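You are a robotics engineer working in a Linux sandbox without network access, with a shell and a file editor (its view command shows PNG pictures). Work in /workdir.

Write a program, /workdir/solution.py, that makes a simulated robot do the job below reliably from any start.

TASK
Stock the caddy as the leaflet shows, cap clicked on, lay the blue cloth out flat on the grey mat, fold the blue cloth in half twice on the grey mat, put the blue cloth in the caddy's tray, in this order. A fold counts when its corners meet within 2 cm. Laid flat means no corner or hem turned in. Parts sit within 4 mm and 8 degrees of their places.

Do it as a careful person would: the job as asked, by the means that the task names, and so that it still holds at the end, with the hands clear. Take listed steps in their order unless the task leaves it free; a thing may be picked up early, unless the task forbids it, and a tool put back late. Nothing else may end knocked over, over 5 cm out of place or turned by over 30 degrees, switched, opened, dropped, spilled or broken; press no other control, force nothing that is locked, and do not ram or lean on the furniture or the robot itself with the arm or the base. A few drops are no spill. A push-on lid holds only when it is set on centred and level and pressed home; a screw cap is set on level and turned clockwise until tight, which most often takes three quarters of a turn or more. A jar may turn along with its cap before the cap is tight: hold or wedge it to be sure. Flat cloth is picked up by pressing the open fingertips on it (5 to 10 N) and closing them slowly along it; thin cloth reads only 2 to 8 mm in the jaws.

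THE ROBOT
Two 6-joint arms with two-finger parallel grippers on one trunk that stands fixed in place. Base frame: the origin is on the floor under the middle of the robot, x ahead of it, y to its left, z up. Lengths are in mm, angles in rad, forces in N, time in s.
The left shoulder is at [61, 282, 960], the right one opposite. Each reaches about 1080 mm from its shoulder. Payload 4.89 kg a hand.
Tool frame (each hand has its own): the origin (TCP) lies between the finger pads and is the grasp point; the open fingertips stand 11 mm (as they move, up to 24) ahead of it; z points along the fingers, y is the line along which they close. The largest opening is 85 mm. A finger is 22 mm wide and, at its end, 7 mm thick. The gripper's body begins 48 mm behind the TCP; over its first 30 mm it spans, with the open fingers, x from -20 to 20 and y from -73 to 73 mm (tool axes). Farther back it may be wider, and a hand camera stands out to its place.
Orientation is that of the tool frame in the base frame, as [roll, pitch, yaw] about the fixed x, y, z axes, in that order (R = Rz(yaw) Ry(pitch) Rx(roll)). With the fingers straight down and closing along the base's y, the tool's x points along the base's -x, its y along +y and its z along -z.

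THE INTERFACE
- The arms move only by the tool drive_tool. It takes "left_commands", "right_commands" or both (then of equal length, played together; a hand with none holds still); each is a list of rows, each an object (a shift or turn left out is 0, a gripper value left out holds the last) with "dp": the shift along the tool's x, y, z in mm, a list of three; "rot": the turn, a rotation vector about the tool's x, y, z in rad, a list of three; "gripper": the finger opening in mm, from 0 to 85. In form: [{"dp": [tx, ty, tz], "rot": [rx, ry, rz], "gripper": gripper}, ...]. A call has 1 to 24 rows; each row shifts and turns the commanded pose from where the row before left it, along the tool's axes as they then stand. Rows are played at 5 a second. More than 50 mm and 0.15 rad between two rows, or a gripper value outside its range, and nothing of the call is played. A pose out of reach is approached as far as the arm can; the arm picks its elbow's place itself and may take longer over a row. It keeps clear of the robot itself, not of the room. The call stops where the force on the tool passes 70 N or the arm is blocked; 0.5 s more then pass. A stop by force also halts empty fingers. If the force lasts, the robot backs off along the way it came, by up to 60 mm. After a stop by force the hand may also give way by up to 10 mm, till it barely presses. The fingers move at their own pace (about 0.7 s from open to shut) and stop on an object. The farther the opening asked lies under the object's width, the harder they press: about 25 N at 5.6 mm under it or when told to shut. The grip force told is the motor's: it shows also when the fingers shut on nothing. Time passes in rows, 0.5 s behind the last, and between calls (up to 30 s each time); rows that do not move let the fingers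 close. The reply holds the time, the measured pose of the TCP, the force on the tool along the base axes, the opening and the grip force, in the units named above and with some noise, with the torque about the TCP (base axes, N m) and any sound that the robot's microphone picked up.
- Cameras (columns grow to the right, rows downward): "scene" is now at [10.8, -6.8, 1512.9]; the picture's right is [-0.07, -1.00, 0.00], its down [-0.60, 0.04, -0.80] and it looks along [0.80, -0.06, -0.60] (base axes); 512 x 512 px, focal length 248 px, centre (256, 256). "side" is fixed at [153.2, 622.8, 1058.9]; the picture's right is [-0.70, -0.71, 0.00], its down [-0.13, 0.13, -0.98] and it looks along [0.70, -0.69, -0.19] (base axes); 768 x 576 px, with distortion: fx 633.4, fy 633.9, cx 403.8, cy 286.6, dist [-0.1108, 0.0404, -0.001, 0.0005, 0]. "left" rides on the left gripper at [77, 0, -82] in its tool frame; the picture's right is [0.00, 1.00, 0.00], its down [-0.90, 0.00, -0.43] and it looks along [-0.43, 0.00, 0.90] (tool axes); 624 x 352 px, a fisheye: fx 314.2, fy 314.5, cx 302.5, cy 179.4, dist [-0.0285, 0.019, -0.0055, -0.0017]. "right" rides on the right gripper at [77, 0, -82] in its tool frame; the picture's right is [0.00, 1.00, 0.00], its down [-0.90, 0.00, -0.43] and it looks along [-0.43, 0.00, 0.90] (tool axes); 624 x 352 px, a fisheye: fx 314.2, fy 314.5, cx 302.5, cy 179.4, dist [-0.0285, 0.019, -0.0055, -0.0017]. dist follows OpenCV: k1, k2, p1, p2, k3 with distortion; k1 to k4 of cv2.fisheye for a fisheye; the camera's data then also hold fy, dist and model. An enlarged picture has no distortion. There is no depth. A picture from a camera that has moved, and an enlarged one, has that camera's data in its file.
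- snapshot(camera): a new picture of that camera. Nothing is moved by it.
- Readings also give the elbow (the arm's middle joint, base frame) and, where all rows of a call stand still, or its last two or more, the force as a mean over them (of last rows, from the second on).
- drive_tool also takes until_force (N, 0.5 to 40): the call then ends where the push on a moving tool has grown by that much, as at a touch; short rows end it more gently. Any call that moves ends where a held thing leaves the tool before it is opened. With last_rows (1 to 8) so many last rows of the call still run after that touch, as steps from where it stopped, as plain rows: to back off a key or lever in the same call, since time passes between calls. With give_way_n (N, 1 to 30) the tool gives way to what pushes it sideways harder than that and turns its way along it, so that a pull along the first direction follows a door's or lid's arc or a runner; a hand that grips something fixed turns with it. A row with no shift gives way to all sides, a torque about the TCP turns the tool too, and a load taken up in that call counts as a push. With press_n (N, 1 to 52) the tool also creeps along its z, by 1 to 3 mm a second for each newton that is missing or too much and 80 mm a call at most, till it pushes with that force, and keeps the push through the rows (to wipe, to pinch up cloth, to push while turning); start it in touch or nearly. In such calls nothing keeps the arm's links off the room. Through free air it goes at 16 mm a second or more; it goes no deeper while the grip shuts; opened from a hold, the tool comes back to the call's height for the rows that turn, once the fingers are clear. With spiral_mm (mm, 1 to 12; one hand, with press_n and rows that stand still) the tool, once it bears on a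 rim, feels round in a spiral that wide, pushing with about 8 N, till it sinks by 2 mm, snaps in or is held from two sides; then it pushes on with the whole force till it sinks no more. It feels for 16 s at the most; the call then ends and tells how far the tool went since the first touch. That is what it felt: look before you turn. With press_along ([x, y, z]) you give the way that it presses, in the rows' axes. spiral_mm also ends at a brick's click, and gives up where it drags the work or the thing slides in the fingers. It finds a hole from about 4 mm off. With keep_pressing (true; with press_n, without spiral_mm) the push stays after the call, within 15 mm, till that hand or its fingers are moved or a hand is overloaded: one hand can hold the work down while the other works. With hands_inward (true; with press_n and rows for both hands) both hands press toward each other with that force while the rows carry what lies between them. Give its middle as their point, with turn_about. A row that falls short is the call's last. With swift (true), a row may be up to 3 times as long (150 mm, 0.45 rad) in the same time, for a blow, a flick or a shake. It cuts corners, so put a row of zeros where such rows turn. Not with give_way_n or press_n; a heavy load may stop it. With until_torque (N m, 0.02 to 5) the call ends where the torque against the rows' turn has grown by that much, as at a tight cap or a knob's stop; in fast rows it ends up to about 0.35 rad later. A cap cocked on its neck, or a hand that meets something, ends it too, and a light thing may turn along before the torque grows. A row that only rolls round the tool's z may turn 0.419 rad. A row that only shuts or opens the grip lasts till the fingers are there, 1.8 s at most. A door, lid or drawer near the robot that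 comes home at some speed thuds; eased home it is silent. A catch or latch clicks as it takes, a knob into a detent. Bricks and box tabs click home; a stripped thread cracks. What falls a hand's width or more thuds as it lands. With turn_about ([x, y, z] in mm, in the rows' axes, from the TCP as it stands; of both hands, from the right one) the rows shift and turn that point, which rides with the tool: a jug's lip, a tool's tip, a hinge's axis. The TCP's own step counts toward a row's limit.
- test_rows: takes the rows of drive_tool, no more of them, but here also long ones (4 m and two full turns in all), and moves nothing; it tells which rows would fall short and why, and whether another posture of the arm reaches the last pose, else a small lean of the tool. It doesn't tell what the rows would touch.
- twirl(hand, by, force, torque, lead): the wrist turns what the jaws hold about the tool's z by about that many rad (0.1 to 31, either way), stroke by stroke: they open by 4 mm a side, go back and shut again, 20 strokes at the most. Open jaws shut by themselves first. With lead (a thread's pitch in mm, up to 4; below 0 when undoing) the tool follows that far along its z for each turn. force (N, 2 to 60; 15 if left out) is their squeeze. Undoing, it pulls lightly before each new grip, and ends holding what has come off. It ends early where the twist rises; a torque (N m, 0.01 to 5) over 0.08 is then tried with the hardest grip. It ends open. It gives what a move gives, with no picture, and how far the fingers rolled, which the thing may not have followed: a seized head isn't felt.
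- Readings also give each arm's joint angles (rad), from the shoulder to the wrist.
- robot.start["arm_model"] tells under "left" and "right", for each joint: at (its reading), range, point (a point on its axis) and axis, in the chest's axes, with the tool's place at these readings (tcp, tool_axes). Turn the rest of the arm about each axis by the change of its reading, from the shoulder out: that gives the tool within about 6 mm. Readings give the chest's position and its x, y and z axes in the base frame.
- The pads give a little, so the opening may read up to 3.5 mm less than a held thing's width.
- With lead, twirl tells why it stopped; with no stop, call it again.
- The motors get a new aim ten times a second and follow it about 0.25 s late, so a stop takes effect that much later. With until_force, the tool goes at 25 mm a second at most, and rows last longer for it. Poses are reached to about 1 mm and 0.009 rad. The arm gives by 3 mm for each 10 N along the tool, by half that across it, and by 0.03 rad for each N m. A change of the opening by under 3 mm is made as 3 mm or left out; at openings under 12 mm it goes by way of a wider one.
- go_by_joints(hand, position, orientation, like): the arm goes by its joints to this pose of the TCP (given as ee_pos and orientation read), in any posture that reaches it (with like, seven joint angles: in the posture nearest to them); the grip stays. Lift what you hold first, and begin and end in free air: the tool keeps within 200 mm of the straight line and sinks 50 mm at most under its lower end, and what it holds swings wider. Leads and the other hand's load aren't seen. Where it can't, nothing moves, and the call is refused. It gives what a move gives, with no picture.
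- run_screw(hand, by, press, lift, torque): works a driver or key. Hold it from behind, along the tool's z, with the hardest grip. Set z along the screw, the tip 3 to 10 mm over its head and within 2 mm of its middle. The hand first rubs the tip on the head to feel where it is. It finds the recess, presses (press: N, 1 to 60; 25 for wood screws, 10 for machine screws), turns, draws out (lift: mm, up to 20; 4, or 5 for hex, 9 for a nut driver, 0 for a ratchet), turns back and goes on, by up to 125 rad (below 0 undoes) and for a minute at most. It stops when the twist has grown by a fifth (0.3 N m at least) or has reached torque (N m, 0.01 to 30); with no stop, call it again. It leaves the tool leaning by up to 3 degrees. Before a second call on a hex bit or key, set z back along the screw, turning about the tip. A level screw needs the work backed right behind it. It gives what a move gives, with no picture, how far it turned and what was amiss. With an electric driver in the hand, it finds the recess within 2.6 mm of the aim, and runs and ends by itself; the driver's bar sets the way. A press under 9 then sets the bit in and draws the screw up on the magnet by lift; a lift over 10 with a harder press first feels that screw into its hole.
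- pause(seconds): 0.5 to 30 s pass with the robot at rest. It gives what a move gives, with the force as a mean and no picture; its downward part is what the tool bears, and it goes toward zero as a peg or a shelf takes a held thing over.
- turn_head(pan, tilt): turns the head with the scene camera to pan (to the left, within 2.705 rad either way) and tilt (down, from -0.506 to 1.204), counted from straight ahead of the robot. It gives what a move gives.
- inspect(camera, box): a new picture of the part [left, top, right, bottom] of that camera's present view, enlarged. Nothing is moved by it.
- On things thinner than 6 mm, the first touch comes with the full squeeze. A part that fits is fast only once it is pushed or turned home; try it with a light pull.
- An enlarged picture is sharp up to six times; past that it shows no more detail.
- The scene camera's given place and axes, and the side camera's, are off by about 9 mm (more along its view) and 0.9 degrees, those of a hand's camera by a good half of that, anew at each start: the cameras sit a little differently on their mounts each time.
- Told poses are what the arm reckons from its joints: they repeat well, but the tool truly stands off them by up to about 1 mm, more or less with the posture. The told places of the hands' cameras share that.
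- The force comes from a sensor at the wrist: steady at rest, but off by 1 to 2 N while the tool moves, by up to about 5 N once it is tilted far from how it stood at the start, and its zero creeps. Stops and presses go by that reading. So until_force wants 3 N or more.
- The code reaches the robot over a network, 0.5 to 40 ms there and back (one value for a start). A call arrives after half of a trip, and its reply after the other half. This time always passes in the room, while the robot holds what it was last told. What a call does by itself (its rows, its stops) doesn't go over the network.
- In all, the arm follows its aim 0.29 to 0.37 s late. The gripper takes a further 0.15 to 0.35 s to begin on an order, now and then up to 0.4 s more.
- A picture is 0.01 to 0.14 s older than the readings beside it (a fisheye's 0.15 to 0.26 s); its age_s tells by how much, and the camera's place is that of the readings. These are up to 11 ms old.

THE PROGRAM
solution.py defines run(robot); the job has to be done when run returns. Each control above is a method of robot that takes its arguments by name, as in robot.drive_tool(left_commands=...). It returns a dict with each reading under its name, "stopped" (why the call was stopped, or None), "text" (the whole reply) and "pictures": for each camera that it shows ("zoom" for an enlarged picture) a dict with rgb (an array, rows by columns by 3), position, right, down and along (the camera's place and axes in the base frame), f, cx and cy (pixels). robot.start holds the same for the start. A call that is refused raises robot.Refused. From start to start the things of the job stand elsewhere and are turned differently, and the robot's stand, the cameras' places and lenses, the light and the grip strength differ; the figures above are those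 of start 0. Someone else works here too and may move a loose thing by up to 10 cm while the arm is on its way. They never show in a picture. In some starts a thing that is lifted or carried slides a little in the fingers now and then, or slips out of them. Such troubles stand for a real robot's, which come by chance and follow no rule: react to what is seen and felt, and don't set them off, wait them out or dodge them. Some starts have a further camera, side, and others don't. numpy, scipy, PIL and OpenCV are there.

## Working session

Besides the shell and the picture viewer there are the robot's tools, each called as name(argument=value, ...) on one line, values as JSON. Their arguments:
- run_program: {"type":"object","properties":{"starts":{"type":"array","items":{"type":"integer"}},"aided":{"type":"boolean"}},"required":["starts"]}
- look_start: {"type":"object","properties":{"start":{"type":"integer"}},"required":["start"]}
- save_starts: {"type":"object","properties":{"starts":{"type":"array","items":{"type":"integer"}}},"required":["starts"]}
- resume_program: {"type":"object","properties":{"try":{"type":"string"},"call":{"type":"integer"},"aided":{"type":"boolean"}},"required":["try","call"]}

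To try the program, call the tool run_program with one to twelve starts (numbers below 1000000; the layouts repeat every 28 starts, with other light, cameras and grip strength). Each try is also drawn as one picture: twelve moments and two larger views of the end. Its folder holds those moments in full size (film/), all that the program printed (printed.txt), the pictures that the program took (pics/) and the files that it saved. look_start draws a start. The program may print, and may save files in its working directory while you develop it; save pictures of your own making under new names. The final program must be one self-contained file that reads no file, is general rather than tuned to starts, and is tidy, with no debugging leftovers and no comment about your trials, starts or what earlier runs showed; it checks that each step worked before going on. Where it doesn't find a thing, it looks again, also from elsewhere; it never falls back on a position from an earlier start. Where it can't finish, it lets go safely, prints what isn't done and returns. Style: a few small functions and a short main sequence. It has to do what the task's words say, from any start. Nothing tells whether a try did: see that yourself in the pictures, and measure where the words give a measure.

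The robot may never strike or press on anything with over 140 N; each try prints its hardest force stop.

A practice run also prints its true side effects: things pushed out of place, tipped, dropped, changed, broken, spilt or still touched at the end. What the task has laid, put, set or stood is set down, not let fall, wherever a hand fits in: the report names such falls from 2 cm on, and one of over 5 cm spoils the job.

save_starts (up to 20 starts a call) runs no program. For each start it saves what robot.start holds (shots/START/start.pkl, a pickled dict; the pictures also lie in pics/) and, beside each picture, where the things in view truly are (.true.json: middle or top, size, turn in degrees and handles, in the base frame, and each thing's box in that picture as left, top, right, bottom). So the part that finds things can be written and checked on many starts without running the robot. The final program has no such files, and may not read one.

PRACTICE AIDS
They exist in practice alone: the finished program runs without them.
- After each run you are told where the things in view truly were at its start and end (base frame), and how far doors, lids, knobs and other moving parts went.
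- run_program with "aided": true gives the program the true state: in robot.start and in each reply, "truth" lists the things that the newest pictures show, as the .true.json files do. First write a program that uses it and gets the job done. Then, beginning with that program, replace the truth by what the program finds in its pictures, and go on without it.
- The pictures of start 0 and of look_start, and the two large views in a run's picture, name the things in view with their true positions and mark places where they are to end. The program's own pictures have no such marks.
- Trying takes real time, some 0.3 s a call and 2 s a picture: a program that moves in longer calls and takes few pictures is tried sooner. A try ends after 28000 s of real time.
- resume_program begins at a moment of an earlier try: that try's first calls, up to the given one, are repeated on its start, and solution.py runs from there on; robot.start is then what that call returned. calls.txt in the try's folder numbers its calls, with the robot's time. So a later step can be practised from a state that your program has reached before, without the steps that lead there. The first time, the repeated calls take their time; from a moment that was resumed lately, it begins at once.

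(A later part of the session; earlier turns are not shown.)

```bash
cd /workdir; cat src/40_parts.py src/45_caddy.py
```

```text
# ---------------------------------------------------------------- finding the parts

Lie = namedtuple("Lie", "foot axis")            # the middle of a part's foot, and its axis from there


class Part:
    """A round part. `shape` lists its pieces as (paint, heights, radii, ends), where ends names the
    rims that show: f at the foot, t on top, o all round a bright top."""

    def __init__(self, name, shape, hold_at, socket, lean=0.0):
        self.name, self.shape, self.hold_at, self.socket, self.lean = name, shape, hold_at, socket, lean
        self.heights = np.concatenate([piece[1] for piece in shape]).astype(float)
        self.radii = np.concatenate([piece[2] for piece in shape]).astype(float)
        self.height = self.heights[-1]
        self.body = next(paint for paint, z, _, _ in shape if z[0] <= hold_at <= z[-1])
        self.width = 2 * self.radius(hold_at)
        rows = []
        for paint, z, r, ends in shape:
            for h in np.arange(z[0] + 3, z[-1] - 2, 4.0):
                slope = np.interp(h - 0.5, z, r) - np.interp(h + 0.5, z, r)
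                rows.append((paint, h, np.interp(h, z, r), slope, np.nan))
            rims = {"f": [(0, -1)], "t": [(-1, 1)], "o": [(-1, 1), (-1, -1)]}
            for i, slope in (rim for end in ends for rim in rims[end]):
                rows += [(paint, z[i], r[i], slope, spread) for spread in (0.3, 0.6, 0.85, 0.98)]
        self.paints = np.array([row[0] for row in rows])
        self.rows = np.array([row[1:] for row in rows])

    def radius(self, height):
        return np.interp(height, self.heights, self.radii)

    def outline(self, axis, sight, rows):
        """Points of the outline's two sides seen along sight lines, from the foot, and their outward directions."""
        z, r, slope, spread = self.rows[rows].T[..., None]
        sight = sight[:, None]
        across = unit(np.cross(axis, sight) + 1e-9)
        away = np.cross(across, axis)
        lean = -slope * (sight @ axis / np.maximum(np.sum(sight * away, -1), 1e-6))[..., None]
        c = np.where(np.isnan(spread), np.clip(lean, -1, 1), spread * np.sign(lean))
        out = np.array([c * away + side * np.sqrt(1 - c * c) * across for side in (1, -1)])
        normal = out + slope * axis
        normal -= sight * np.sum(normal * sight, -1, keepdims=True)
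        return z * axis + r * out, unit(normal + 1e-9)

    def balls(self, lie, paint=None):
        """The part, or its pieces of one paint, as balls: rows of x, y, z and radius."""
        return [(*(lie.foot + h * lie.axis), np.interp(h, z, r)) for own, z, r, _ in self.shape
                if paint in (own, None) for h in np.linspace(z[0] + 3, z[-1] - 3, 2 + (z[-1] - z[0]) // 10)]

    def lying(self, angle):
        """How it lies on its side, counted from the table under the place where it is held."""
        slant = (self.radii.max() - self.radii[0]) / self.heights[np.argmax(self.radii)].clip(40)
        axis = unit(heading(angle) + UP * slant)
        return Lie(UP * self.radii[0] - at_height(axis * self.hold_at, 0), axis)


CLEANER = Part("screen cleaner", [("teal", [0, 62, 72], [14.8, 14.8, 11], "f"), ("white", [72, 82], [9.2, 9.2], ""),
                                  ("white", [82, 91], [6, 6], "o")], hold_at=47, socket=0)
CAP = Part("sprayer cap", [("white", [0, 26], [12.5, 12.5], "fo")], hold_at=18, socket=0)
BLOWER = Part("dust blower", [("black", [0, 22], [11.7, 11.7], "f"),
                              ("red", [22, 32, 48, 64, 74, 78], [10, 20, 23.7, 20, 10.5, 8], ""),
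                              ("black", [78, 112], [4.5, 1.5], "t")], hold_at=48, socket=1, lean=0.55)
BRUSH = Part("lens brush", [("black", [0, 58], [7, 7], "f"), ("any", [58, 70, 86, 94], [7, 6, 8.7, 6], "")],
             hold_at=48, socket=2)
SWABS = Part("swab tube", [("yellow", [0, 70], [10, 10], "f"), ("white", [70, 82], [10.5, 10.5], "o")],
             hold_at=48, socket=3)
LEAFLET_ORDER = (CLEANER, CAP, BLOWER, BRUSH, SWABS)
SEARCH_ORDER = (BLOWER, CLEANER, SWABS, BRUSH, CAP)


def ramp(x, none, full):
    return np.clip((x - none) / (full - none), 0, 1)


def tones(rgb):
    """Red against green, blue against green, and brightness, all as logarithms."""
    r, g, b = np.moveaxis(np.log(rgb + 4), -1, 0)
    return r - g, b - g, np.log(rgb.sum(-1) + 12)


def painted(paint, rgb):
    red, blue, _ = tones(rgb)
    if paint == "teal":
        return ramp(red, -0.2, -0.5) * ramp(blue, 0.35, 0.15)
    if paint == "blue":
        return ramp(blue - red, 0.55, 0.85) * ramp(blue, 0.2, 0.35)
    if paint == "red":
        return ramp(red, 0.7, 1.05)
    if paint == "yellow":
        return ramp(blue, -1.0, -1.45) * ramp(red, 0.6, 0.45)
    if paint == "white":
        return ramp(abs(red), 0.3, 0.15) * ramp(abs(blue), 0.35, 0.2)
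    return ramp(abs(red - 0.15), 0.55, 0.35) * ramp(blue, 0.45, 0.25)


def contrast(paint, inner, outer):
    """How much an edge looks like that of a thing of this paint, from 0 to 1."""
    if paint not in ("white", "black", "any"):
        return np.maximum(painted(paint, inner) - painted(paint, outer), 0)
    redder, bluer, brighter = np.subtract(tones(inner), tones(outer))
    if paint == "any":
        return ramp(abs(redder - bluer) + abs(brighter), 0.1, 0.6)
    return painted(paint, inner) * (ramp(brighter, 0.05, 0.6) if paint == "white" else ramp(brighter, -0.15, -0.65))


def match(part, view, feet, axis, margin):
    """How well the part's outline fits the picture, for each place of its foot, from 0 to 1."""
    def fit(feet, rows):
        middle = feet + axis * part.height / 2
        points, normals = part.outline(axis, unit(middle - view.position), rows)
        normals = normals * np.maximum(margin, view.pixel_size(middle))[:, None, None]
        inner, outer = (view.sample(feet[:, None] + points + sign * normals) for sign in (-1, 1))
        total = 0
        for paint in np.unique(part.paints[rows]):
            mine = part.paints[rows] == paint
            sides = np.nan_to_num(contrast(paint, inner[:, :, mine], outer[:, :, mine]))
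            total = total + (sides.mean(0) + sides.min(0)).sum(-1) / 2
        return total / len(part.paints[rows])

    if len(feet) <= 300:
        return fit(feet, slice(None))
    body = np.flatnonzero(np.isnan(part.rows[:, 3]) & (part.paints == part.body))
    likely = np.argsort(fit(feet, body[[0, len(body) // 2, -2]]))[-300:]
    scores = np.zeros(len(feet))
    scores[likely] = fit(feet[likely], slice(None))
    return scores


def climb(score, start, stages):
    """Finds the best level point near `start`, on ever finer grids: stages of (reach, step, margin)."""
    for reach, step, margin in stages:
        points = grid(start, reach, step).reshape(-1, 3)
        scores = score(points, margin)
        start = points[np.argmax(scores)]
    return start, scores.max()


def without(view, balls):
    """The view with some balls blanked out."""
    view = copy.copy(view)
    view.rgb = view.rgb.copy()
    for *middle, radius in balls:
        size = (radius + 3) / view.pixel_size(middle)
        cv2.circle(view.rgb, view.project(middle).clip(-999, 9999).astype(int), int(size), (np.nan,) * 3, -1)
    return view


FINE = ((3, 1, 1.5), (1, 0.25, 1.0))


def find_standing(part, view, near, reach):
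    foot, score = climb(lambda feet, margin: match(part, view, feet, UP, margin), near, ((reach, 3, 2.5), *FINE))
    return Lie(foot, UP), score


def find_lying(part, view, near, reach):
    def search(near, angles, stages):
        found = []
        for angle in angles:
            lie = part.lying(angle)
            found.append((*climb(lambda at, margin: match(part, view, at + lie.foot, lie.axis, margin), near, stages), angle))
        return max(found, key=lambda item: item[1])

    near, _, angle = search(near, np.arange(0, 2 * np.pi, np.pi / 12), ((reach, 6, 4.0),))
    near, score, angle = search(near, angle + np.arange(-0.2, 0.21, 0.04), ((6, 2, 2.5), *FINE))
    lie = part.lying(angle)
    return Lie(near + lie.foot, lie.axis), score
# ---------------------------------------------------------------- finding the caddy

# The caddy's own frame: the origin is on the table under the middle of the tray, the sockets lie along +x.
TRAY_SIDE, FLOOR, RIM = 210.0, 4.0, 26.0
CAP_SEAT = 72.0                                 # the cap's mouth over the cleaner's foot
SOCKETS = np.array([[133, 82, RIM], [133, 20, RIM], [133, -36, RIM], [133, -85, RIM]])
SOCKET_RADII = ((16, 20.5), (13, 17.3), (8, 12.2), (11, 15.2))


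def rims_match(view, centres, angle, margin):
    """How well the sockets' bright rims fit the picture, for each place of the caddy: 1 for each that fits fully."""
    ring = np.array([heading(a) for a in np.linspace(0, 2 * np.pi, 20, endpoint=False)])
    total = 0
    for socket, radii in zip(SOCKETS, SOCKET_RADII):
        middle = centres[:, None] + turn(UP * angle) @ socket
        for radius, out in zip(radii, (-1, 1)):
            rim, beside = (view.sample(middle + ring * (radius + out * d)) for d in (-min(margin, 2), margin))
            total = total + np.nansum(contrast("white", rim, beside), -1)
    return total / (2 * len(ring))


def find_rims(view, caddy, reach, socket=1):
    """The caddy's place by its sockets' rims, searched round one of them, and how well they fit."""
    pivot = at_height(SOCKETS[socket], 0)
    near, angle = placed(caddy, pivot), caddy.angle
    swing = min(12, reach // 4)
    for turns, stage in ((np.arange(-swing, swing + 1) * 0.04, (reach, 3, 3.0)),
                         (np.arange(-4, 5) * 0.008, (3, 1, 1.5)), (np.arange(-1, 2) * 0.004, (1, 0.25, 0.8))):
        found = [(*climb(lambda at, margin: rims_match(view, at - turn(UP * a) @ pivot, a, margin), near, [stage]), a)
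                 for a in angle + turns]
        near, score, angle = max(found, key=lambda item: item[1])
    return Place(near - turn(UP * angle) @ pivot, angle), score


def find_caddy(view, near, reach):
    """The caddy in a wide view: a white square of the tray's size with the sockets along one side."""
    points = grid(near + UP * 12, reach, 3)
    rgb = np.nan_to_num(view.sample(points))
    pale = painted("white", rgb) > 0.5
    bright = pale & (rgb[..., 2] > 0.7 * np.percentile(rgb[pale, 2], 90)) if pale.any() else pale
    count, labels = cv2.connectedComponents(opened(bright, 21).astype(np.uint8))
    found = []
    for k in range(1, count):
        box = cv2.minAreaRect(points[labels == k][:, :2].astype(np.float32))
        if all(0.7 < side / TRAY_SIDE < 1.3 for side in box[1]):
            corners = cv2.boxPoints(box)
            found += [find_rims(view, Place(at_height(box[0], near[2]), angle_of(corners[i] - corners[i - 1])), 21)
                      for i in range(4)]
    return max(found, key=lambda item: item[1], default=(None, 0.0))
```

```bash
cd /workdir; cat src/50_room.py src/60_stock.py
```

```text
# ---------------------------------------------------------------- what is on the table

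HOVER = 150.0                                   # TCP over the table, with the fingers clear of all parts


class Room:
    def __init__(self, mat):
        self.mat = mat
        self.level = mat.centre[2]
        self.caddy = None
        self.lies = {}                          # where each loose part was last seen or put
        self.seated = []
        self.walls, self.heap = [], []          # balls for the leaflet, and for the cloth

    def home(self, part):
        """Where a part belongs."""
        return Lie(placed(self.caddy, at_height(SOCKETS[part.socket], FLOOR + CAP_SEAT * (part is CAP))), UP)

    def balls(self, but=None, paint=None):
        """The parts and the sockets as balls; with a paint, only the pieces that have it."""
        lies = {**self.lies, **{part: self.home(part) for part in self.seated}}
        balls = [ball for part, lie in lies.items() if part is not but for ball in part.balls(lie, paint)]
        if paint in ("white", None):
            balls += [(*placed(self.caddy, at - UP * r), r) for at, (_, r) in zip(SOCKETS, SOCKET_RADII)]
        return balls

    def level_at(self, p):
        """The height of what lies under a point: the table, or the tray's floor."""
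        inside = max(abs((p - self.caddy.centre) @ turn(UP * self.caddy.angle))[:2]) < TRAY_SIDE / 2
        return self.level + FLOOR * bool(inside)


def rest(rig, *hands):
    """Takes hands up and out of the head's view."""
    ways = {hand: rig.over(hand, rest_pose(hand), 940) for hand in hands or HANDS
            if np.linalg.norm(rig.pose(hand).p - rest_pose(hand).p) > 20}
    for hand, way in ways.items():
        rig.move(hand, *way, step=48)


def camera_over(hand, target, height, yaws):
    """A pose in reach from which the hand's camera sees a point in the middle of its picture."""
    poses = []
    for lean in (0.0, 0.2, 0.4, 0.6):
        for yaw in yaws:
            R = facing_down(yaw, lean)
            sight = R @ unit([-0.3, 0, 1])
            poses.append(Pose(target + sight * height / sight[2] - R @ [77, 0, -82], R))
    return next((pose for pose in poses if slack(hand, pose) > 0 and pose.p[0] > 450), None)


def sightings(rig, room, first=None):
    """Yields views of the table, each with the middle and reach of the patch that it shows:
    from the head, and then from the hands."""
    patches = [room.mat.centre + [40, dy, 0] for dy in (400, 0, -400, 800)]
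    if first is not None:
        patches.sort(key=lambda patch: np.linalg.norm(patch - first))
    rest(rig)
    for patch in patches:
        yield rig.look("scene", at=grid(patch + UP * 20, 270, 270)), patch, 270
    for patch in patches:
        hand = "left" if patch[1] > 0 else "right"
        for yaw in (0.0, -SIDE[hand]):
            pose = camera_over(hand, patch, 400, [yaw])
            if pose and rig.move(hand, *rig.over(hand, pose, room.level + 250), grip=85, exact=True):
                yield rig.look(hand), patch, 270
        rest(rig, hand)


def note_clutter(room, view, patch, reach):
    """Notes the cloth, and the foot of the standing leaflet, as things to keep clear of."""
    points = grid(patch + [60, 0, 0], (reach + 60, reach), 6)
    rgb = view.sample(points)
    on_mat = abs((points - room.mat.centre) @ turn(UP * room.mat.angle))[..., :2].max(-1) < MAT_SIDE / 2 + 8
    pale = ndimage.binary_closing((painted("white", rgb) > 0.3) & ~on_mat, iterations=2)
    pale = ndimage.binary_opening(pale, np.ones((25, 6)))
    foot = pale & ~np.roll(pale, 1, 0) & (np.linalg.norm(points - room.caddy.centre, axis=-1) > 210)
    heap = view.onto(points[opened(painted("blue", rgb) > 0.5, 3)][::3], room.level + 22)
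    room.heap = [b for b in room.heap if abs(b[1] - patch[1]) > reach] + [np.r_[p, 10] for p in heap]
    room.walls = [b for b in room.walls if abs(b[1] - patch[1]) > reach] + \
                 [np.r_[p + UP * z, 4] for p in points[foot][::2] for z in range(10, 270, 30)]


def spot(room, part, view, near, reach, lying=False, needed=0.4):
    """Looks for a loose part in one view and notes it; tells how well it fits there, or 0."""
    view = without(view, room.balls(but=part, paint=part.body))
    near = at_height(near, room.level_at(near))
    lie, score = find_standing(part, view, near, reach)
    if lying and score < 0.55:
        fallen, fit = find_lying(part, view, near, reach)
        lie, score = (fallen, fit) if fit > score + 0.15 else (lie, score)
    trace("spot", part.name, lie, score)
    if score > needed:
        room.lies[part] = lie
    return score * (score > needed)


def survey(rig, room):
    """Looks over the table till all loose parts are found; the clearest sight of each counts."""
    fits = {part: 0.4 for part in SEARCH_ORDER if part not in room.seated}
    room.lies.clear()
    for count, (view, patch, reach) in enumerate(sightings(rig, room), 1):
        if count <= 4:
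            note_clutter(room, view, patch, reach)
        for part, fit in fits.items():
            if fit < 0.55:
                fits[part] = spot(room, part, view, patch, reach, lying=True, needed=fit) or fit
        if min(fits.values()) > (0.55 if count < 4 else 0.4):
            return


def survey_caddy(rig, room):
    first = room.caddy.centre if room.caddy else room.mat.centre - [0, 400, 0]
    for view, patch, reach in sightings(rig, room, first):
        caddy, score = find_caddy(view, patch, reach)
        trace("caddy", caddy, score)
        if score > 0.6:
            room.caddy = caddy
            return
    raise Trouble("the caddy is not found")


def touch_table(rig, hand, spot):
    """The table's height, felt with the shut fingertips."""
    start = Pose(spot + UP * (tip_ahead(0) + 45), facing_down(0))
    rig.move(hand, *rig.over(hand, start, spot[2] + 220), grip=0)
    for depth, step in ((100, 5), (8, 1)):
        rig.move(hand, raised(rig.pose(hand), -depth), step=step, until_force=4)
        if not rig.reading["stopped"]:
            raise Trouble("the table is not felt")
        level = rig.pose(hand).p[2] - tip_ahead(0) + 0.3 * max(0, rig.reading[hand + "_wrist_force"][2])
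        rig.move(hand, raised(rig.pose(hand), 4))
    return level


def get_bearings(rig):
    """Finds the mat and the table's height, and by them how the three cameras truly sit."""
    rest(rig)
    for pan, tilt in ((-0.05, 0.72), (0.3, 0.6), (-0.4, 0.6), (0, 0.95)):
        rig.turn_head(pan, tilt)
        mat = guess_mat(rig.lens("scene"))
        if mat is not None:
            break
    else:
        raise Trouble("the mat is not found")
    overview = rig.look("scene", at=grid(mat.centre, 270, 270))
    _, mat, _ = calibrate([overview], mat, [100, 100, 50, 0.3], (3, 0.005))
    mat = Place(at_height(mat.centre, touch_table(rig, "right", placed(mat, (-80, -60, 0)))), mat.angle)
    found = []
    for hand in ("right", "left"):
        views, s = [], SIDE[hand]
        for dx, dy, height, yaw in ((-90, 0, 290, 0), (-150, -120, 165, 1.57), (-150, 160, 165, -1.57),
                                    (30, 150, 165, -2.6), (40, 140, 165, 0)):
            pose = Pose(placed(mat, (dx, s * dy, height)), facing_down(s * yaw))
            if slack(hand, pose) > 0 and rig.move(hand, *rig.over(hand, pose, mat.centre[2] + HOVER), grip=85, exact=True):
                views.append(rig.look(hand))
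        rest(rig, hand)
        rig.mounts[hand], place, support = calibrate(views, mat, [50, 50, 0.3, 0.1], (5, 0.009))
        trace("calib", hand, rig.mounts[hand], place, support)
        if support < 100:
            raise Trouble("the mat's edges are not seen")
        found.append(place)
    mat = Place(at_height(np.mean([place.centre for place in found], 0), mat.centre[2]),
                np.mean([place.angle for place in found]))
    rig.mounts["scene"], _, _ = calibrate([overview], mat, [0.3, 0.3, 0.3, 0.001], (9, 0.016))
    return Room(mat)
# ---------------------------------------------------------------- stocking the caddy

Hold = namedtuple("Hold", "hand part lie")      # a part in a hand, and its lie in the tool's frame
YAWS = np.arange(-10, 11) * np.pi / 12
LEANS = (0, 0.3, 0.55, 0.8, 1.0, -0.3, -0.55, -0.8, -1.0)


def hand_boxes(opening):
    """One half (y > 0) of the gripper and its camera, as low and high corners in the tool's frame."""
    w = opening / 2
    return np.array([[-11, w, 8, 11, w + 9, 24], [-12, w, -14, 12, w + 17, 8], [-20, w, -48, 20, 45 + 0.7 * w, -14],
                     [-20, 0, -90, 20, 76, -46], [-42, 0, -260, 42, 42, -85], [40, 0, -125, 100, 35, -75],
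                     [-52, 0, -125, 0, 30, -78]]).reshape(-1, 2, 3)


def lowest_points(pose, opening):
    """The height of the lowest point of each of the hand's boxes."""
    up = pose.R[2] * [1, -np.sign(pose.R[2, 1]), 1]
    return pose.p[2] + (hand_boxes(opening) * up).min(1).sum(-1)


def clearance(pose, opening, balls):
    """How far the hand stays from some balls as it comes straight down to a pose."""
    if not len(balls):
        return np.inf
    balls, boxes = np.asarray(balls), hand_boxes(opening)
    local = (balls[:, :3] - pose.p - UP * np.arange(0, 81, 20)[:, None, None]) @ pose.R
    local[..., 1] = abs(local[..., 1])
    outside = np.maximum(boxes[:, 0] - local[..., None, :], local[..., None, :] - boxes[:, 1]).clip(0)
    return (np.linalg.norm(outside, axis=-1) - balls[:, 3:]).min()


def roomiest(room, hand, part, choices):
    """Of (pose, cost) choices for handling a part, the one in reach that keeps best clear of things."""
    opening, best, least = part.width + 18, None, np.inf
    hard = room.balls(but=part) + room.walls
    for pose, cost in choices:
        hover = Pose(at_height(pose.p, max(room.level + HOVER, pose.p[2] + 60)), pose.R)
        if cost - 25 > least or min(slack(hand, pose), slack(hand, hover)) < 0 or abs(yaw_of(pose.R)) > 2.65:
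            continue
        free = min(clearance(pose, opening, hard), lowest_points(pose, opening)[2:].min() - room.level - 5)
        cost -= min(free, 15) + min(clearance(pose, opening, room.heap), 10)
        if free > 3 and cost < least:
            best, least = pose, cost
    return best


def plan_grasp(rig, room, hand, part, leans):
    """A pose for taking a part; the leans are counted from the part's axis."""
    lie = room.lies[part]
    frame = turn(UP * angle_of(lie.axis)) @ turn([0, np.arccos(lie.axis[2]), 0])
    point, choices = lie.foot + lie.axis * part.hold_at, []
    for lean in leans:
        for yaw in YAWS if lie.axis[2] > 0.9 else (0, np.pi):
            R = frame @ facing_down(yaw, lean)
            pose = Pose(point - 8 * R[:, 2], R)
            sunk = room.level_at(point) + 2.5 - lowest_points(pose, part.width + 18)[0]
            twist = abs(yaw_of(R) - yaw_of(rig.pose(hand).R))
            if sunk < 18:
                choices.append((raised(pose, max(sunk, 0)), 8 * abs(lean) + 3 * (lean < 0) + 2 * twist))
    return roomiest(room, hand, part, choices)


def upright_poses(hold, foot, yaws):
    """Poses of the hand that stand the held part on a point."""
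    across = np.array([0.0, 1.0, 0.0])
    R = np.array([np.cross(across, hold.lie.axis), across, hold.lie.axis])
    return [Pose(foot - turn(UP * yaw) @ R @ hold.lie.foot, turn(UP * yaw) @ R) for yaw in yaws]


def close_look(rig, room, hand, part):
    """Finds a part, and its neighbours, with the camera of the hand that hovers over it."""
    lie, wide = room.lies[part], rig.look(hand)
    near = lie.foot + lie.axis * part.hold_at
    for other, place in list(room.lies.items()):
        if other is not part and place.axis[2] > 0.9 and np.linalg.norm(place.foot - lie.foot) < 200:
            if not spot(room, other, wide, place.foot, 6):
                spot(room, other, wide, place.foot, 110, needed=0.6)
    view = rig.look(hand, at=grid(near, 65, 65))
    return (lie.axis[2] > 0.9 and spot(room, part, view, near, 9) or spot(room, part, view, near, 50, lying=True)
            or spot(room, part, wide, near, 150, lying=True))


def take(rig, room, hand, part, leans):
    """Grips a part; returns the hold, or None if the part has to be looked for again."""
    opening, hover = part.width + 18, None
    rest(rig, *(other for other in HANDS if other != hand))
    for _ in range(4):
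        grasp = plan_grasp(rig, room, hand, part, leans)
        if grasp is None:
            return None
        last, hover = hover, Pose(at_height(grasp.p, room.level + HOVER), grasp.R)
        if last and np.linalg.norm(last.p - hover.p) < 12 and np.allclose(last.R, hover.R, atol=0.3):
            break
        rig.move(hand, *rig.over(hand, hover, hover.p[2]), grip=opening, exact=True)
        if not close_look(rig, room, hand, part):
            return None
    else:
        return None
    trace("grasp", hand, part.name, grasp.p, yaw_of(grasp.R), grasp.R[2])
    rig.move(hand, hover, exact=True)
    if rig.move(hand, grasp, step=5, until_force=8, exact=True):
        rig.grip([hand], 0)
        if 0.65 * part.width < rig.width(hand) < part.width + 3:
            now, lie = rig.pose(hand), room.lies.pop(part)
            return Hold(hand, part, Lie((lie.foot - now.p) @ now.R * [1, 0, 1], unit(lie.axis @ now.R * [1, 0, 1])))
    let_go(rig, room, hand, opening)
    return None


def let_go(rig, room, hand, opening):
    rig.grip([hand], opening)
    now = rig.pose(hand)
    rig.move(hand, raised(now, 30), Pose(at_height(now.p, max(room.level + HOVER, now.p[2] + 60)), now.R),
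             step=20, exact=True)


def holding(rig, hold):
    return rig.width(hold.hand) > 0.6 * hold.part.width and "left the tool" not in str(rig.reading["stopped"])


def carry(rig, room, hold, goal, above):
    """Carries a part to over a pose, no higher than the things on the way need."""
    start, foot = rig.pose(hold.hand), goal.p + goal.R @ hold.lie.foot
    way = np.linspace(start.p, goal.p, 30)
    tops = [z + r for *xy, z, r in room.balls() + room.heap if np.linalg.norm(way[:, :2] - xy, axis=1).min() < r + 90]
    level = goal.p[2] + max(above, max(tops, default=0) + 15 - foot[2])
    rig.move(hold.hand, Pose(at_height(start.p, level), start.R), Pose(at_height(goal.p, level), goal.R),
             step=25, exact=True)
    return holding(rig, hold)


def lower(rig, hold, goal, force):
    """Lowers the held part till it touches; tells how far over the goal that was, or None if it is lost."""
    rig.move(hold.hand, Pose(at_height(goal.p, rig.pose(hold.hand).p[2]), goal.R), exact=True)
    if holding(rig, hold):
        rig.move(hold.hand, raised(goal, -12 - 0.6 * force), step=5, until_force=force)
    return rig.pose(hold.hand).p[2] - goal.p[2] if holding(rig, hold) else None


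def free_spot(room):
    """A place on the mat that both hands reach, well away from the other parts."""
    spots = [placed(room.mat, (dx, dy, 0)) for dx in (-40, -120, 20) for dy in (20, -70, 110)]
    things = np.array([ball[:3] for ball in room.balls() + room.heap])
    return max(spots, key=lambda p: min(100, np.linalg.norm((things - p)[:, :2], axis=1).min()))


def stand_on_mat(rig, room, hold):
    """Stands the held part on the mat and lets go; tells whether it got there."""
    foot, now = free_spot(room), rig.pose(hold.hand)
    choices = [(pose, abs(yaw_of(pose.R) - yaw_of(now.R))) for pose in upright_poses(hold, foot, YAWS)]
    goal = roomiest(room, hold.hand, hold.part, choices) or max(choices, key=lambda c: slack(hold.hand, c[0]))[0]
    arrived = carry(rig, room, hold, goal, 35) and lower(rig, hold, goal, 4) is not None
    trace("stand", arrived, rig.pose(hold.hand).p - goal.p)
    room.lies[hold.part] = Lie(foot, UP)
    let_go(rig, room, hold.hand, hold.part.width + 18)
    return arrived


def check_caddy(rig, room, socket):
    """Measures the caddy's place by its sockets, with the right hand's camera."""
    needed = 0.25 + 0.3 * (4 - len({part.socket for part in room.seated}))
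    for at, reach in ((grid(placed(room.caddy, SOCKETS[socket]), 90, 90), 9), (None, 120)):
        caddy, score = find_rims(rig.look("right", at=at), room.caddy, reach, socket)
        trace("rims", caddy, score, needed)
        if score > needed:
            room.caddy = caddy
            return True
    return False


def push_home(rig, hold, goal):
    """Lowers a part into its socket, or the cap onto the cleaner, feeling for the way in if need be."""
    cap = hold.part is CAP
    gap = lower(rig, hold, goal, 8)
    trace("gap", gap)
    if gap is not None and gap > (6 if cap else 14):
        rig.drive({hold.hand: [{}, {}]}, press_n=9, spiral_mm=5)
        gap = rig.pose(hold.hand).p[2] - goal.p[2] if holding(rig, hold) else None
        trace("gap after spiral", gap)
    if gap is None or gap > 14 or not cap:
        return gap is not None and gap <= 14
    for force in (20, 30):
        if not rig.heard_click():
            rig.move(hold.hand, raised(rig.pose(hold.hand), -force), step=2, until_force=force)
    return rig.heard_click()


def seat(rig, room, hold):
    """Takes the held part to its place in the caddy; where that fails, it goes back on the mat."""
    part = hold.part

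    def goal():
        return upright_poses(hold, room.home(part).foot, [room.caddy.angle + np.pi / 2])[0]

    for _ in range(3):
        aim = goal()
        if not carry(rig, room, hold, aim, 55 if part is CAP else 90) or not check_caddy(rig, room, part.socket):
            break
        if np.linalg.norm(goal().p - aim.p) < 10 and push_home(rig, hold, goal()):
            let_go(rig, room, hold.hand, part.width + 14)
            room.seated.append(part)
            return True
        if not holding(rig, hold):
            break
    if holding(rig, hold):
        stand_on_mat(rig, room, hold)
    else:
        let_go(rig, room, hold.hand, part.width + 14)
    return False


def fetch(rig, room, part):
    """Moves a part, or else the nearest one that is in its way, to the middle of the mat."""
    foot = room.lies[part].foot
    for mover in sorted(room.lies, key=lambda other: np.linalg.norm(room.lies[other].foot - foot)):
        leans = [lean for lean in LEANS if abs(lean) >= mover.lean]
        for hand in HANDS if room.lies[mover].foot[1] > 0 else HANDS[::-1]:
            if plan_grasp(rig, room, hand, mover, leans):
                hold = take(rig, room, hand, mover, leans)
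                return hold is not None and stand_on_mat(rig, room, hold)
    return False


def stock_part(rig, room, part):
    """Brings one part to its place; what the right hand can't take as it stands goes by way of the mat."""
    for _ in range(10):
        if part not in room.lies:
            went_well = False
        elif room.lies[part].axis[2] > 0.9 and plan_grasp(rig, room, "right", part, [part.lean]):
            hold = take(rig, room, "right", part, [part.lean])
            if hold and seat(rig, room, hold):
                return
            went_well = False
        else:
            went_well = fetch(rig, room, part)
        if not went_well:
            survey_caddy(rig, room)
            survey(rig, room)
    raise Trouble("the " + part.name + " is not in its place")


def stock_caddy(rig, room):
    survey_caddy(rig, room)
    survey(rig, room)
    for part in LEAFLET_ORDER:
        stock_part(rig, room, part)
```

```bash
cd /workdir; cat src/30_calib.py; cat dev/spy.py dev/build.sh dev/brief.sh dev/off.py; cat /tmp/m1.py; ls runs
```

```text
# ---------------------------------------------------------------- the mat, and the cameras' true seats

def warmth(rgb):
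    """Above 0.2 on the wooden table, near or under 0 on grey, white and blue things."""
    return (rgb[..., 0] - rgb[..., 2]) / (rgb.sum(-1) + 12)


def guess_mat(view):
    """The mat in the head's picture: the big dark grey square within the wooden top."""
    level = 750.0
    points = grid(np.array([900.0, 0.0, level]), (600, 900), 4)
    rgb = np.nan_to_num(view.sample(points))
    wood = opened(warmth(rgb) > 0.17, 3)
    table = largest(ndimage.binary_closing(wood, iterations=6))
    if not table.any():
        return None
    hull = cv2.convexHull(cv2.findNonZero(table.astype(np.uint8)))
    table = cv2.fillConvexPoly(np.zeros(table.shape, np.uint8), hull, 1) > 0
    grey = table & (abs(warmth(rgb)) < 0.14) & (rgb[..., 0] < np.median(rgb[wood, 0]))
    grey = largest(opened(grey, 11))
    if grey.sum() < 2000:
        return None
    corners = cv2.boxPoints(cv2.minAreaRect(points[grey][:, :2].astype(np.float32)))
    scale = MAT_SIDE / (np.sqrt(grey.sum()) * 4)
    if not 0.75 < scale < 1.35:
        return None
    centre = view.position + (at_height(corners.mean(0), level) - view.position) * scale
    return Place(centre, wrap(angle_of(corners[1] - corners[0]), np.pi / 2))


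def mat_edges(view, mat, reach):
    """Points of the mat's edges in one view, as sight lines in the camera's axes, with their sides."""
    sides = np.repeat(np.arange(4), 38)
    out = np.array([heading(mat.angle + k * np.pi / 2) for k in sides])
    along = np.tile(np.linspace(-0.46, 0.46, 38) * MAT_SIDE, 4)
    points = mat.centre + out * MAT_SIDE / 2 + np.cross(UP, out) * along[:, None]
    steps = np.arange(-reach - 6, reach + 6.1, 0.5)
    rgb = view.sample(points[:, None] + out[:, None] * steps[:, None])
    rays, found = [], []
    for k in np.flatnonzero(np.isfinite(rgb).all((1, 2))):
        red = rgb[k, :, 0] - rgb[k, :, 2]
        i = 12 + np.argmax(ndimage.gaussian_filter1d(red, 3, order=1)[12:-12])
        inner, outer = rgb[k, i - 12:i - 7].mean(0), rgb[k, i + 8:i + 13].mean(0)
        if abs(warmth(inner)) < 0.14 and warmth(outer) - warmth(inner) > 0.15 and inner.sum() > 0.3 * outer.sum():
            low, high = inner[0] - inner[2], outer[0] - outer[2]
            edge = steps[i] - 0.5 * np.sum((red[i - 8:i + 9] - low) / (high - low) - 0.5)
            rays.append(unit(points[k] + out[k] * edge - view.position) @ view.axes)
            found.append(sides[k])
    return np.reshape(rays, (-1, 3)), np.array(found, int)


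def calibrate(views, mat, mat_doubt, mount_doubt):
    """Fits one camera's seat and the mat's place to its edges in several views.
    Returns the mount, the mat and the number of edge points that fit."""
    prior = np.r_[np.zeros(6), mat.centre, mat.angle, 0.0]
    doubt = np.r_[np.repeat(mount_doubt, 3), mat_doubt, 0.3]

    def misfit(x, edges):
        errors = [3 * (x - prior) / doubt]
        for view, (rays, sides) in zip(views, edges):
            view.seat(x[:6])
            points = view.onto(view.position + rays @ view.axes.T, x[8])
            out = np.array([heading(x[9] + k * np.pi / 2) for k in range(4)])[sides]
            gap = np.sum((points - x[6:9]) * out, -1) - MAT_SIDE / 2
            errors.append((gap / view.pixel_size(points) - x[10]) / 0.5)
        return errors

    def robust(x, edges):
        first, *rest = misfit(x, edges)
        rest = np.concatenate(rest)
        return np.r_[first, np.sign(rest) * np.sqrt(softness ** 2 * np.log1p((rest / softness) ** 2))]

    x = prior.copy()
    for reach, softness in ((40, 12.0), (12, 4.0), (4, 1.5)):
        for view in views:
            view.seat(x[:6])
        edges = [mat_edges(view, Place(x[6:9], x[9]), reach) for view in views]
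        x = least_squares(robust, x, x_scale=doubt, args=(edges,)).x
    return x[:6], Place(x[6:9], x[9]), int(np.sum(abs(np.concatenate(misfit(x, edges)[1:])) < 3))

# ---------------------------------------------------------------- dev only
import time as _time, pickle as _pickle, traceback as _tb, sys as _sys
np.set_printoptions(precision=2, suppress=True, linewidth=200)
_LOG = []
def _fmt(a):
    if isinstance(a, (float, np.floating)): return f"{a:.3f}"
    if isinstance(a, tuple): return "(" + ", ".join(_fmt(x) for x in a) + ")"
    return str(a)
def trace(*a):
    with open("log.txt", "a") as f: f.write("## " + " ".join(_fmt(x) for x in a) + "\n")
class Spy:
    def __init__(s, robot):
        s.r = robot; s.start = robot.start; s.Refused = robot.Refused; s.n = 0; s.truth = {}
        open("log.txt", "w").close(); s.note(robot.start)
    def note(s, r):
        out = ""
        for t in r.get("truth", []) or []:
            key = [t.get(k) for k in ("centre", "tilt", "own_corners", "lies_open", "top_z") if k in t]
            if s.truth.get(t["name"], [None])[0] != key and key: out += f"      T {t['name']} {key}\n"
            s.truth[t["name"]] = (key, t)
        return out
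    def __getattr__(s, name):
        def call(**kw):
            s.n += 1
            r = getattr(s.r, name)(**kw)
            line = f"{s.n} {r.get('time_s')} {name[:5]} " + " ".join(f"{k.replace('_commands', '')}={len(v) if 'commands' in k else v}" for k, v in kw.items())
            for h in ("left", "right"):
                if h + "_commands" in kw or kw.get("hand") == h:
                    line += f" {h[0]}{r[h+'_ee_pos']} F{r[h+'_wrist_force']} w{r[h+'_gripper_width']} g{r[h+'_grasp_force']}"
            if name not in ("snapshot", "inspect"):
                note = r["text"].split("time_s")[0].strip()
                extra = {k: v for k, v in r.items() if k not in s.start and k != "truth" and "joints allow" not in k and "mean force" not in k}
                if note or r["stopped"] or extra: line += f" !! {(r['stopped'] or '')[:110]} | {note.replace(r['stopped'] or '@', '')} {extra or ''}"
            with open("log.txt", "a") as f: f.write(line + "\n" + s.note(r))
            return r
        return call
#!/bin/bash
# usage: build.sh main.py
cd /workdir; : > solution.py
for f in src/*.py dev/spy.py "$@"; do cat $f >> solution.py; printf "\n\n" >> solution.py; done
python3 -c "import ast;ast.parse(open('solution.py').read())"; wc -l solution.py
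#!/bin/bash
# brief.sh run from-pattern nlines : compact events
grep -E "^##|!!" runs/$1/log.txt | grep -vE "the force on the tool changed[^{]*\{'stopped in row [0-9]+ \([a-z]+ hand\)': \"[^\"]*\"\}$" | sed -E "s/\{'stopped in row[^}]*as the tool got\"//; s/the force on the tool changed[^|]*/FORCE/; s/ 7[34][0-9]\.[0-9]+ *\], \[0\. 0\. 1\.\]\)/]/; s/  +/ /g; s/## //" | cut -c1-${4:-170} | sed -n "/$2/,\$p" | head -${3:-30}
import sys,glob,json,os,pickle,time
sys.path.insert(0,'/workdir/dev')
from mont import mont
from PIL import Image
for f in sorted(glob.glob('/workdir/src/*.py')): exec(compile(open(f).read(),f,'exec'))
def load(f):
    d=json.load(open(f[:-4]+'.json')); d['rgb']=np.array(Image.open(f).convert('RGB')); return d
def pics(run,cam): return [f for f in sorted(glob.glob(f'/workdir/runs/{run}/pics/*_{cam}.png')) if '/000_' not in f]
def true(s):
    th={}
    for f in glob.glob(f'/workdir/shots/{s%28}/pics/*.true.json'):
        for t in json.load(open(f))['things']: th[t['name']]=t
    return th
def trace(*a): pass
np.set_printoptions(precision=2,suppress=True,linewidth=200)
Z=np.zeros(6)
def run(robot):
    rig = Rig(Spy(robot))
    try:
        room = get_bearings(rig)
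        stock_caddy(rig, room)
        rest(rig)
        rig.look("scene", at=grid(room.caddy.centre + [80, 0, 40], 150, 150))
        print("done", rig.reading["time_s"])
    except Trouble as e:
        print("trouble", e)
003_start0
004_start0
005_start0
006_start0
007_start0
008_start0
009_start0
010_start0
010_start1
010_start10
010_start11
010_start17
010_start18
010_start20
010_start22
010_start3
010_start4
010_start6
010_start9
011_start0
011_start2
011_start20
011_start3
011_start6
011_start8
012_start0
013_start0
013_start1
013_start12
013_start2
013_start20
013_start23
013_start3
013_start4
013_start5
013_start6
013_start7
013_start8
```

```bash
cd /workdir; cat dev/base.py; ls dev; ls runs/009_start0 runs/009_start0/*/ | head -80
```

```text
import numpy as np, cv2, pickle, time
from scipy.spatial.transform import Rotation as Rot

def down(yaw=0.0, lean=0.0):
    """Tool pointing down; yaw 0 closes along y; lean tips the fingers forward (about the closing axis)."""
    R0 = np.array([[-1., 0, 0], [0, 1, 0], [0, 0, -1]])
    return Rot.from_euler('z', yaw).as_matrix() @ R0 @ Rot.from_euler('y', lean).as_matrix()

class Bot:
    def __init__(s, robot):
        s.r = robot; s.last = robot.start; s.n = 0
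        s.cmd = {h: s.pose(h) for h in ('left', 'right')}
    def pose(s, h):
        return np.array(s.last[h + '_ee_pos'], float), Rot.from_euler('xyz', s.last[h + '_orientation']).as_matrix()
    def rows(s, h, p, R, n):
        p0, R0 = s.pose(h)
        rv = Rot.from_matrix(R0.T @ R).as_rotvec() / n
        out = []; Rk = R0
        for k in range(n):
            out.append({'dp': (Rk.T @ (p - p0) / n).tolist(), 'rot': rv.tolist()})
            Rk = Rk @ Rot.from_rotvec(rv).as_matrix()
        return out
    def move(s, step=45, grip=None, **kw):
        tg = {h: kw.pop(h) for h in ('left', 'right') if h in kw}
        n = 1
        for h, (p, R) in tg.items():
            p0, R0 = s.pose(h)
            n = max(n, int(np.ceil(np.linalg.norm(np.array(p) - p0) / step)), int(np.ceil(Rot.from_matrix(R0.T @ R).magnitude() / 0.14)))
        rows = {h + '_commands': s.rows(h, np.array(p, float), R, n) for h, (p, R) in tg.items()}
        if grip is not None:
            for v in rows.values(): v[0]['gripper'] = grip
        for i in range(0, n, 24):
            s.last = s.r.drive_tool(**{k: v[i:i + 24] for k, v in rows.items()}, **kw)
            if s.last['stopped']: print('stopped', s.last['stopped']); break
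        return s.last

def project(p, P):
    v = np.asarray(P, float) - p['position']
    x, y, z = v @ p['right'], v @ p['down'], v @ p['along']
    if p.get('model') == 'fisheye':
        r = np.hypot(x, y) + 1e-9; th = np.arctan2(r, z); k = p['dist']
        d = th * (1 + k[0] * th**2 + k[1] * th**4 + k[2] * th**6 + k[3] * th**8) / r
        return np.stack([p['cx'] + p['f'] * d * x, p['cy'] + p['fy'] * d * y], -1)
    return np.stack([p['cx'] + p['f'] * x / z, p['cy'] + p['f'] * y / z], -1)

def zoom(b, cam, P, rad):
    if cam == 'scene' or cam == 'side':
        p = b.cams.get(cam) if hasattr(b, 'cams') else None
        if p is None:
            if not hasattr(b, 'cams'): b.cams = {}
            p = b.cams[cam] = b.r.snapshot(camera=cam)['pictures'][cam]
    else:
        p = b.r.snapshot(camera=cam)['pictures'][cam]
    c = project(p, P); r = rad * p['f'] / np.linalg.norm(np.array(P) - p['position'])
    H, W = p['rgb'].shape[:2]
    box = [int(max(0, c[0] - r)), int(max(0, c[1] - r)), int(min(W, c[0] + r)), int(min(H, c[1] + r))]
    r = b.r.inspect(camera=cam, box=box)
    cloth(r)
    return r['pictures']['zoom']

def cloth(r):
    for t in r.get('truth', []) if isinstance(r.get('truth', []), list) else r['truth'].get('things', []):
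        if t['name'] == 'blue cloth':
            print('   cloth', t['own_corners'], t['top_z'], t['lies_open']); return t

def st(b, h, tag=''):
    r = b.last
    print(tag, r['time_s'], h, r[h + '_ee_pos'], 'F', r[h + '_wrist_force'], 'w', r[h + '_gripper_width'], r[h + '_grasp_force'], r['stopped'], '|', r['text'].split('time_s')[0].strip())

def path(b, wp, step=25, grip=None, **kw):
    """wp: list of dicts hand->(p,R); one continuous motion."""
    hs = list(wp[0]); cur = {h: b.pose(h) for h in hs}; rows = {h: [] for h in hs}
    for w in wp:
        n = 1
        for h in hs:
            n = max(n, int(np.ceil(np.linalg.norm(np.array(w[h][0]) - cur[h][0]) / w.get('step', step))), int(np.ceil(Rot.from_matrix(cur[h][1].T @ w[h][1]).magnitude() / 0.14)))
        for h in hs:
            p0, Rk = cur[h]; p, R = np.array(w[h][0], float), w[h][1]
            rv = Rot.from_matrix(Rk.T @ R).as_rotvec() / n
            for k in range(n):
                rows[h].append({'dp': (Rk.T @ (p - p0) / n).tolist(), 'rot': rv.tolist()})
                Rk = Rk @ Rot.from_rotvec(rv).as_matrix()
            cur[h] = (p, R)
    if grip is not None:
        for h in hs: rows[h][0]['gripper'] = grip
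    for i in range(0, len(rows[hs[0]]), 24):
        b.last = b.r.drive_tool(**{h + '_commands': v[i:i + 24] for h, v in rows.items()}, **kw)
        note = b.last['text'].split('time_s')[0].strip()
        if note: print('NOTE', note)
        if b.last['stopped']: print('stopped', b.last['stopped']); break

def tip(w):
    return 11 + 13 * (1 - (w / 85.) ** 2.6)

def pinch(b, h, p, R, w=40, z0=740, f=6):
    p = np.array([p[0], p[1], z0]) - R[:, 2] * tip(w)
    b.move(**{h: (p + [0, 0, 30], R)}, grip=w)
    b.move(**{h: (p + [0, 0, 5], R)})
    b.last = b.r.drive_tool(**{h + '_commands': [{}] * 2}, press_n=f); st(b, h, 'press')
    b.last = b.r.drive_tool(**{h + '_commands': [{'gripper': float(g)} for g in list(np.arange(w - 7, 0, -7)) + [0, 0]]}, press_n=f); st(b, h, 'close')

def stretch_of(h, p, R):
    """Distance from the shoulder to the first wrist joint (the arm is straight at 817)."""
    s = 1 if h == 'left' else -1
    W = np.array(p, float) - 242 * R[:, 2] - [60, 420 * s, 960]
    a = np.arctan2(W[1], W[0]) + s * np.arcsin(min(1, 127 / np.hypot(W[0], W[1])))
    n = np.array([-np.sin(a), np.cos(a), 0])
    e = np.cross(R[:, 2], n); e /= np.linalg.norm(e)
    J = W - 100 * e
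    return np.linalg.norm(J - n * (J @ n))

def both(b, rows, **kw):
    b.last = b.r.drive_tool(**{h + '_commands': v for h, v in rows.items()}, **kw)
    note = b.last['text'].split('time_s')[0].strip()
    if note or b.last['stopped']: print('NOTE', note, b.last['stopped'])

def pinch2(b, tg, w=36, z0=740, f=6, dw=6):
    P = {h: (np.array([p[0], p[1], z0]) - R[:, 2] * tip(w), R) for h, (p, R) in tg.items()}
    path(b, [{h: (p + [0, 0, 40], R) for h, (p, R) in P.items()} | {}, {h: (p + [0, 0, 4], R) for h, (p, R) in P.items()}], step=40, grip=w)
    both(b, {h: [{}] * 2 for h in tg}, press_n=f)
    for h in tg: st(b, h, 'press')
    both(b, {h: [{'gripper': float(g)} for g in list(np.arange(w - dw, 0, -dw)) + [0, 0]] for h in tg}, press_n=f)
    for h in tg: st(b, h, 'close')

def jaws(b, h):
    b.r.inspect(camera=h, box=[242, 170, 362, 290])

def truth(b):
    return np.array(cloth(b.r.snapshot(camera='scene'))['own_corners'])

def up(b, dz, hs=('left', 'right'), **kw):
    b.move(**{h: (b.pose(h)[0] + [0, 0, dz], b.pose(h)[1]) for h in hs}, **kw)

def unit(v): return np.array(v, float) / np.linalg.norm(v)

def tilt(R, ang, yaw=0):
    return Rot.from_rotvec(-ang * np.array([-np.sin(yaw), np.cos(yaw), 0])).as_matrix() @ R
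base.py
brief.sh
build.sh
mont.py
mounts010.pkl
off.py
spy.py
runs/009_start0:
calls.txt
film
film.png
pics
printed.txt
solution.py

runs/009_start0/film/:
00_63s.png
01_69s.png
02_79s.png
03_79s.png
04_85s.png
05_92s.png
06_92s.png
07_97s.png
08_104s.png
09_104s.png
10_112s.png
11_116s.png

runs/009_start0/pics/:
098_zoom.json
098_zoom.png
103_scene.json
103_scene.png
104_zoom.json
104_zoom.png
106_zoom.json
106_zoom.png
107_zoom.json
107_zoom.png
110_zoom.json
110_zoom.png
111_side.json
111_side.png
112_zoom.json
112_zoom.png
113_scene.json
113_scene.png
120_zoom.json
120_zoom.png
121_zoom.json
121_zoom.png
123_zoom.json
123_zoom.png
129_zoom.json
129_zoom.png
130_zoom.json
130_zoom.png
```

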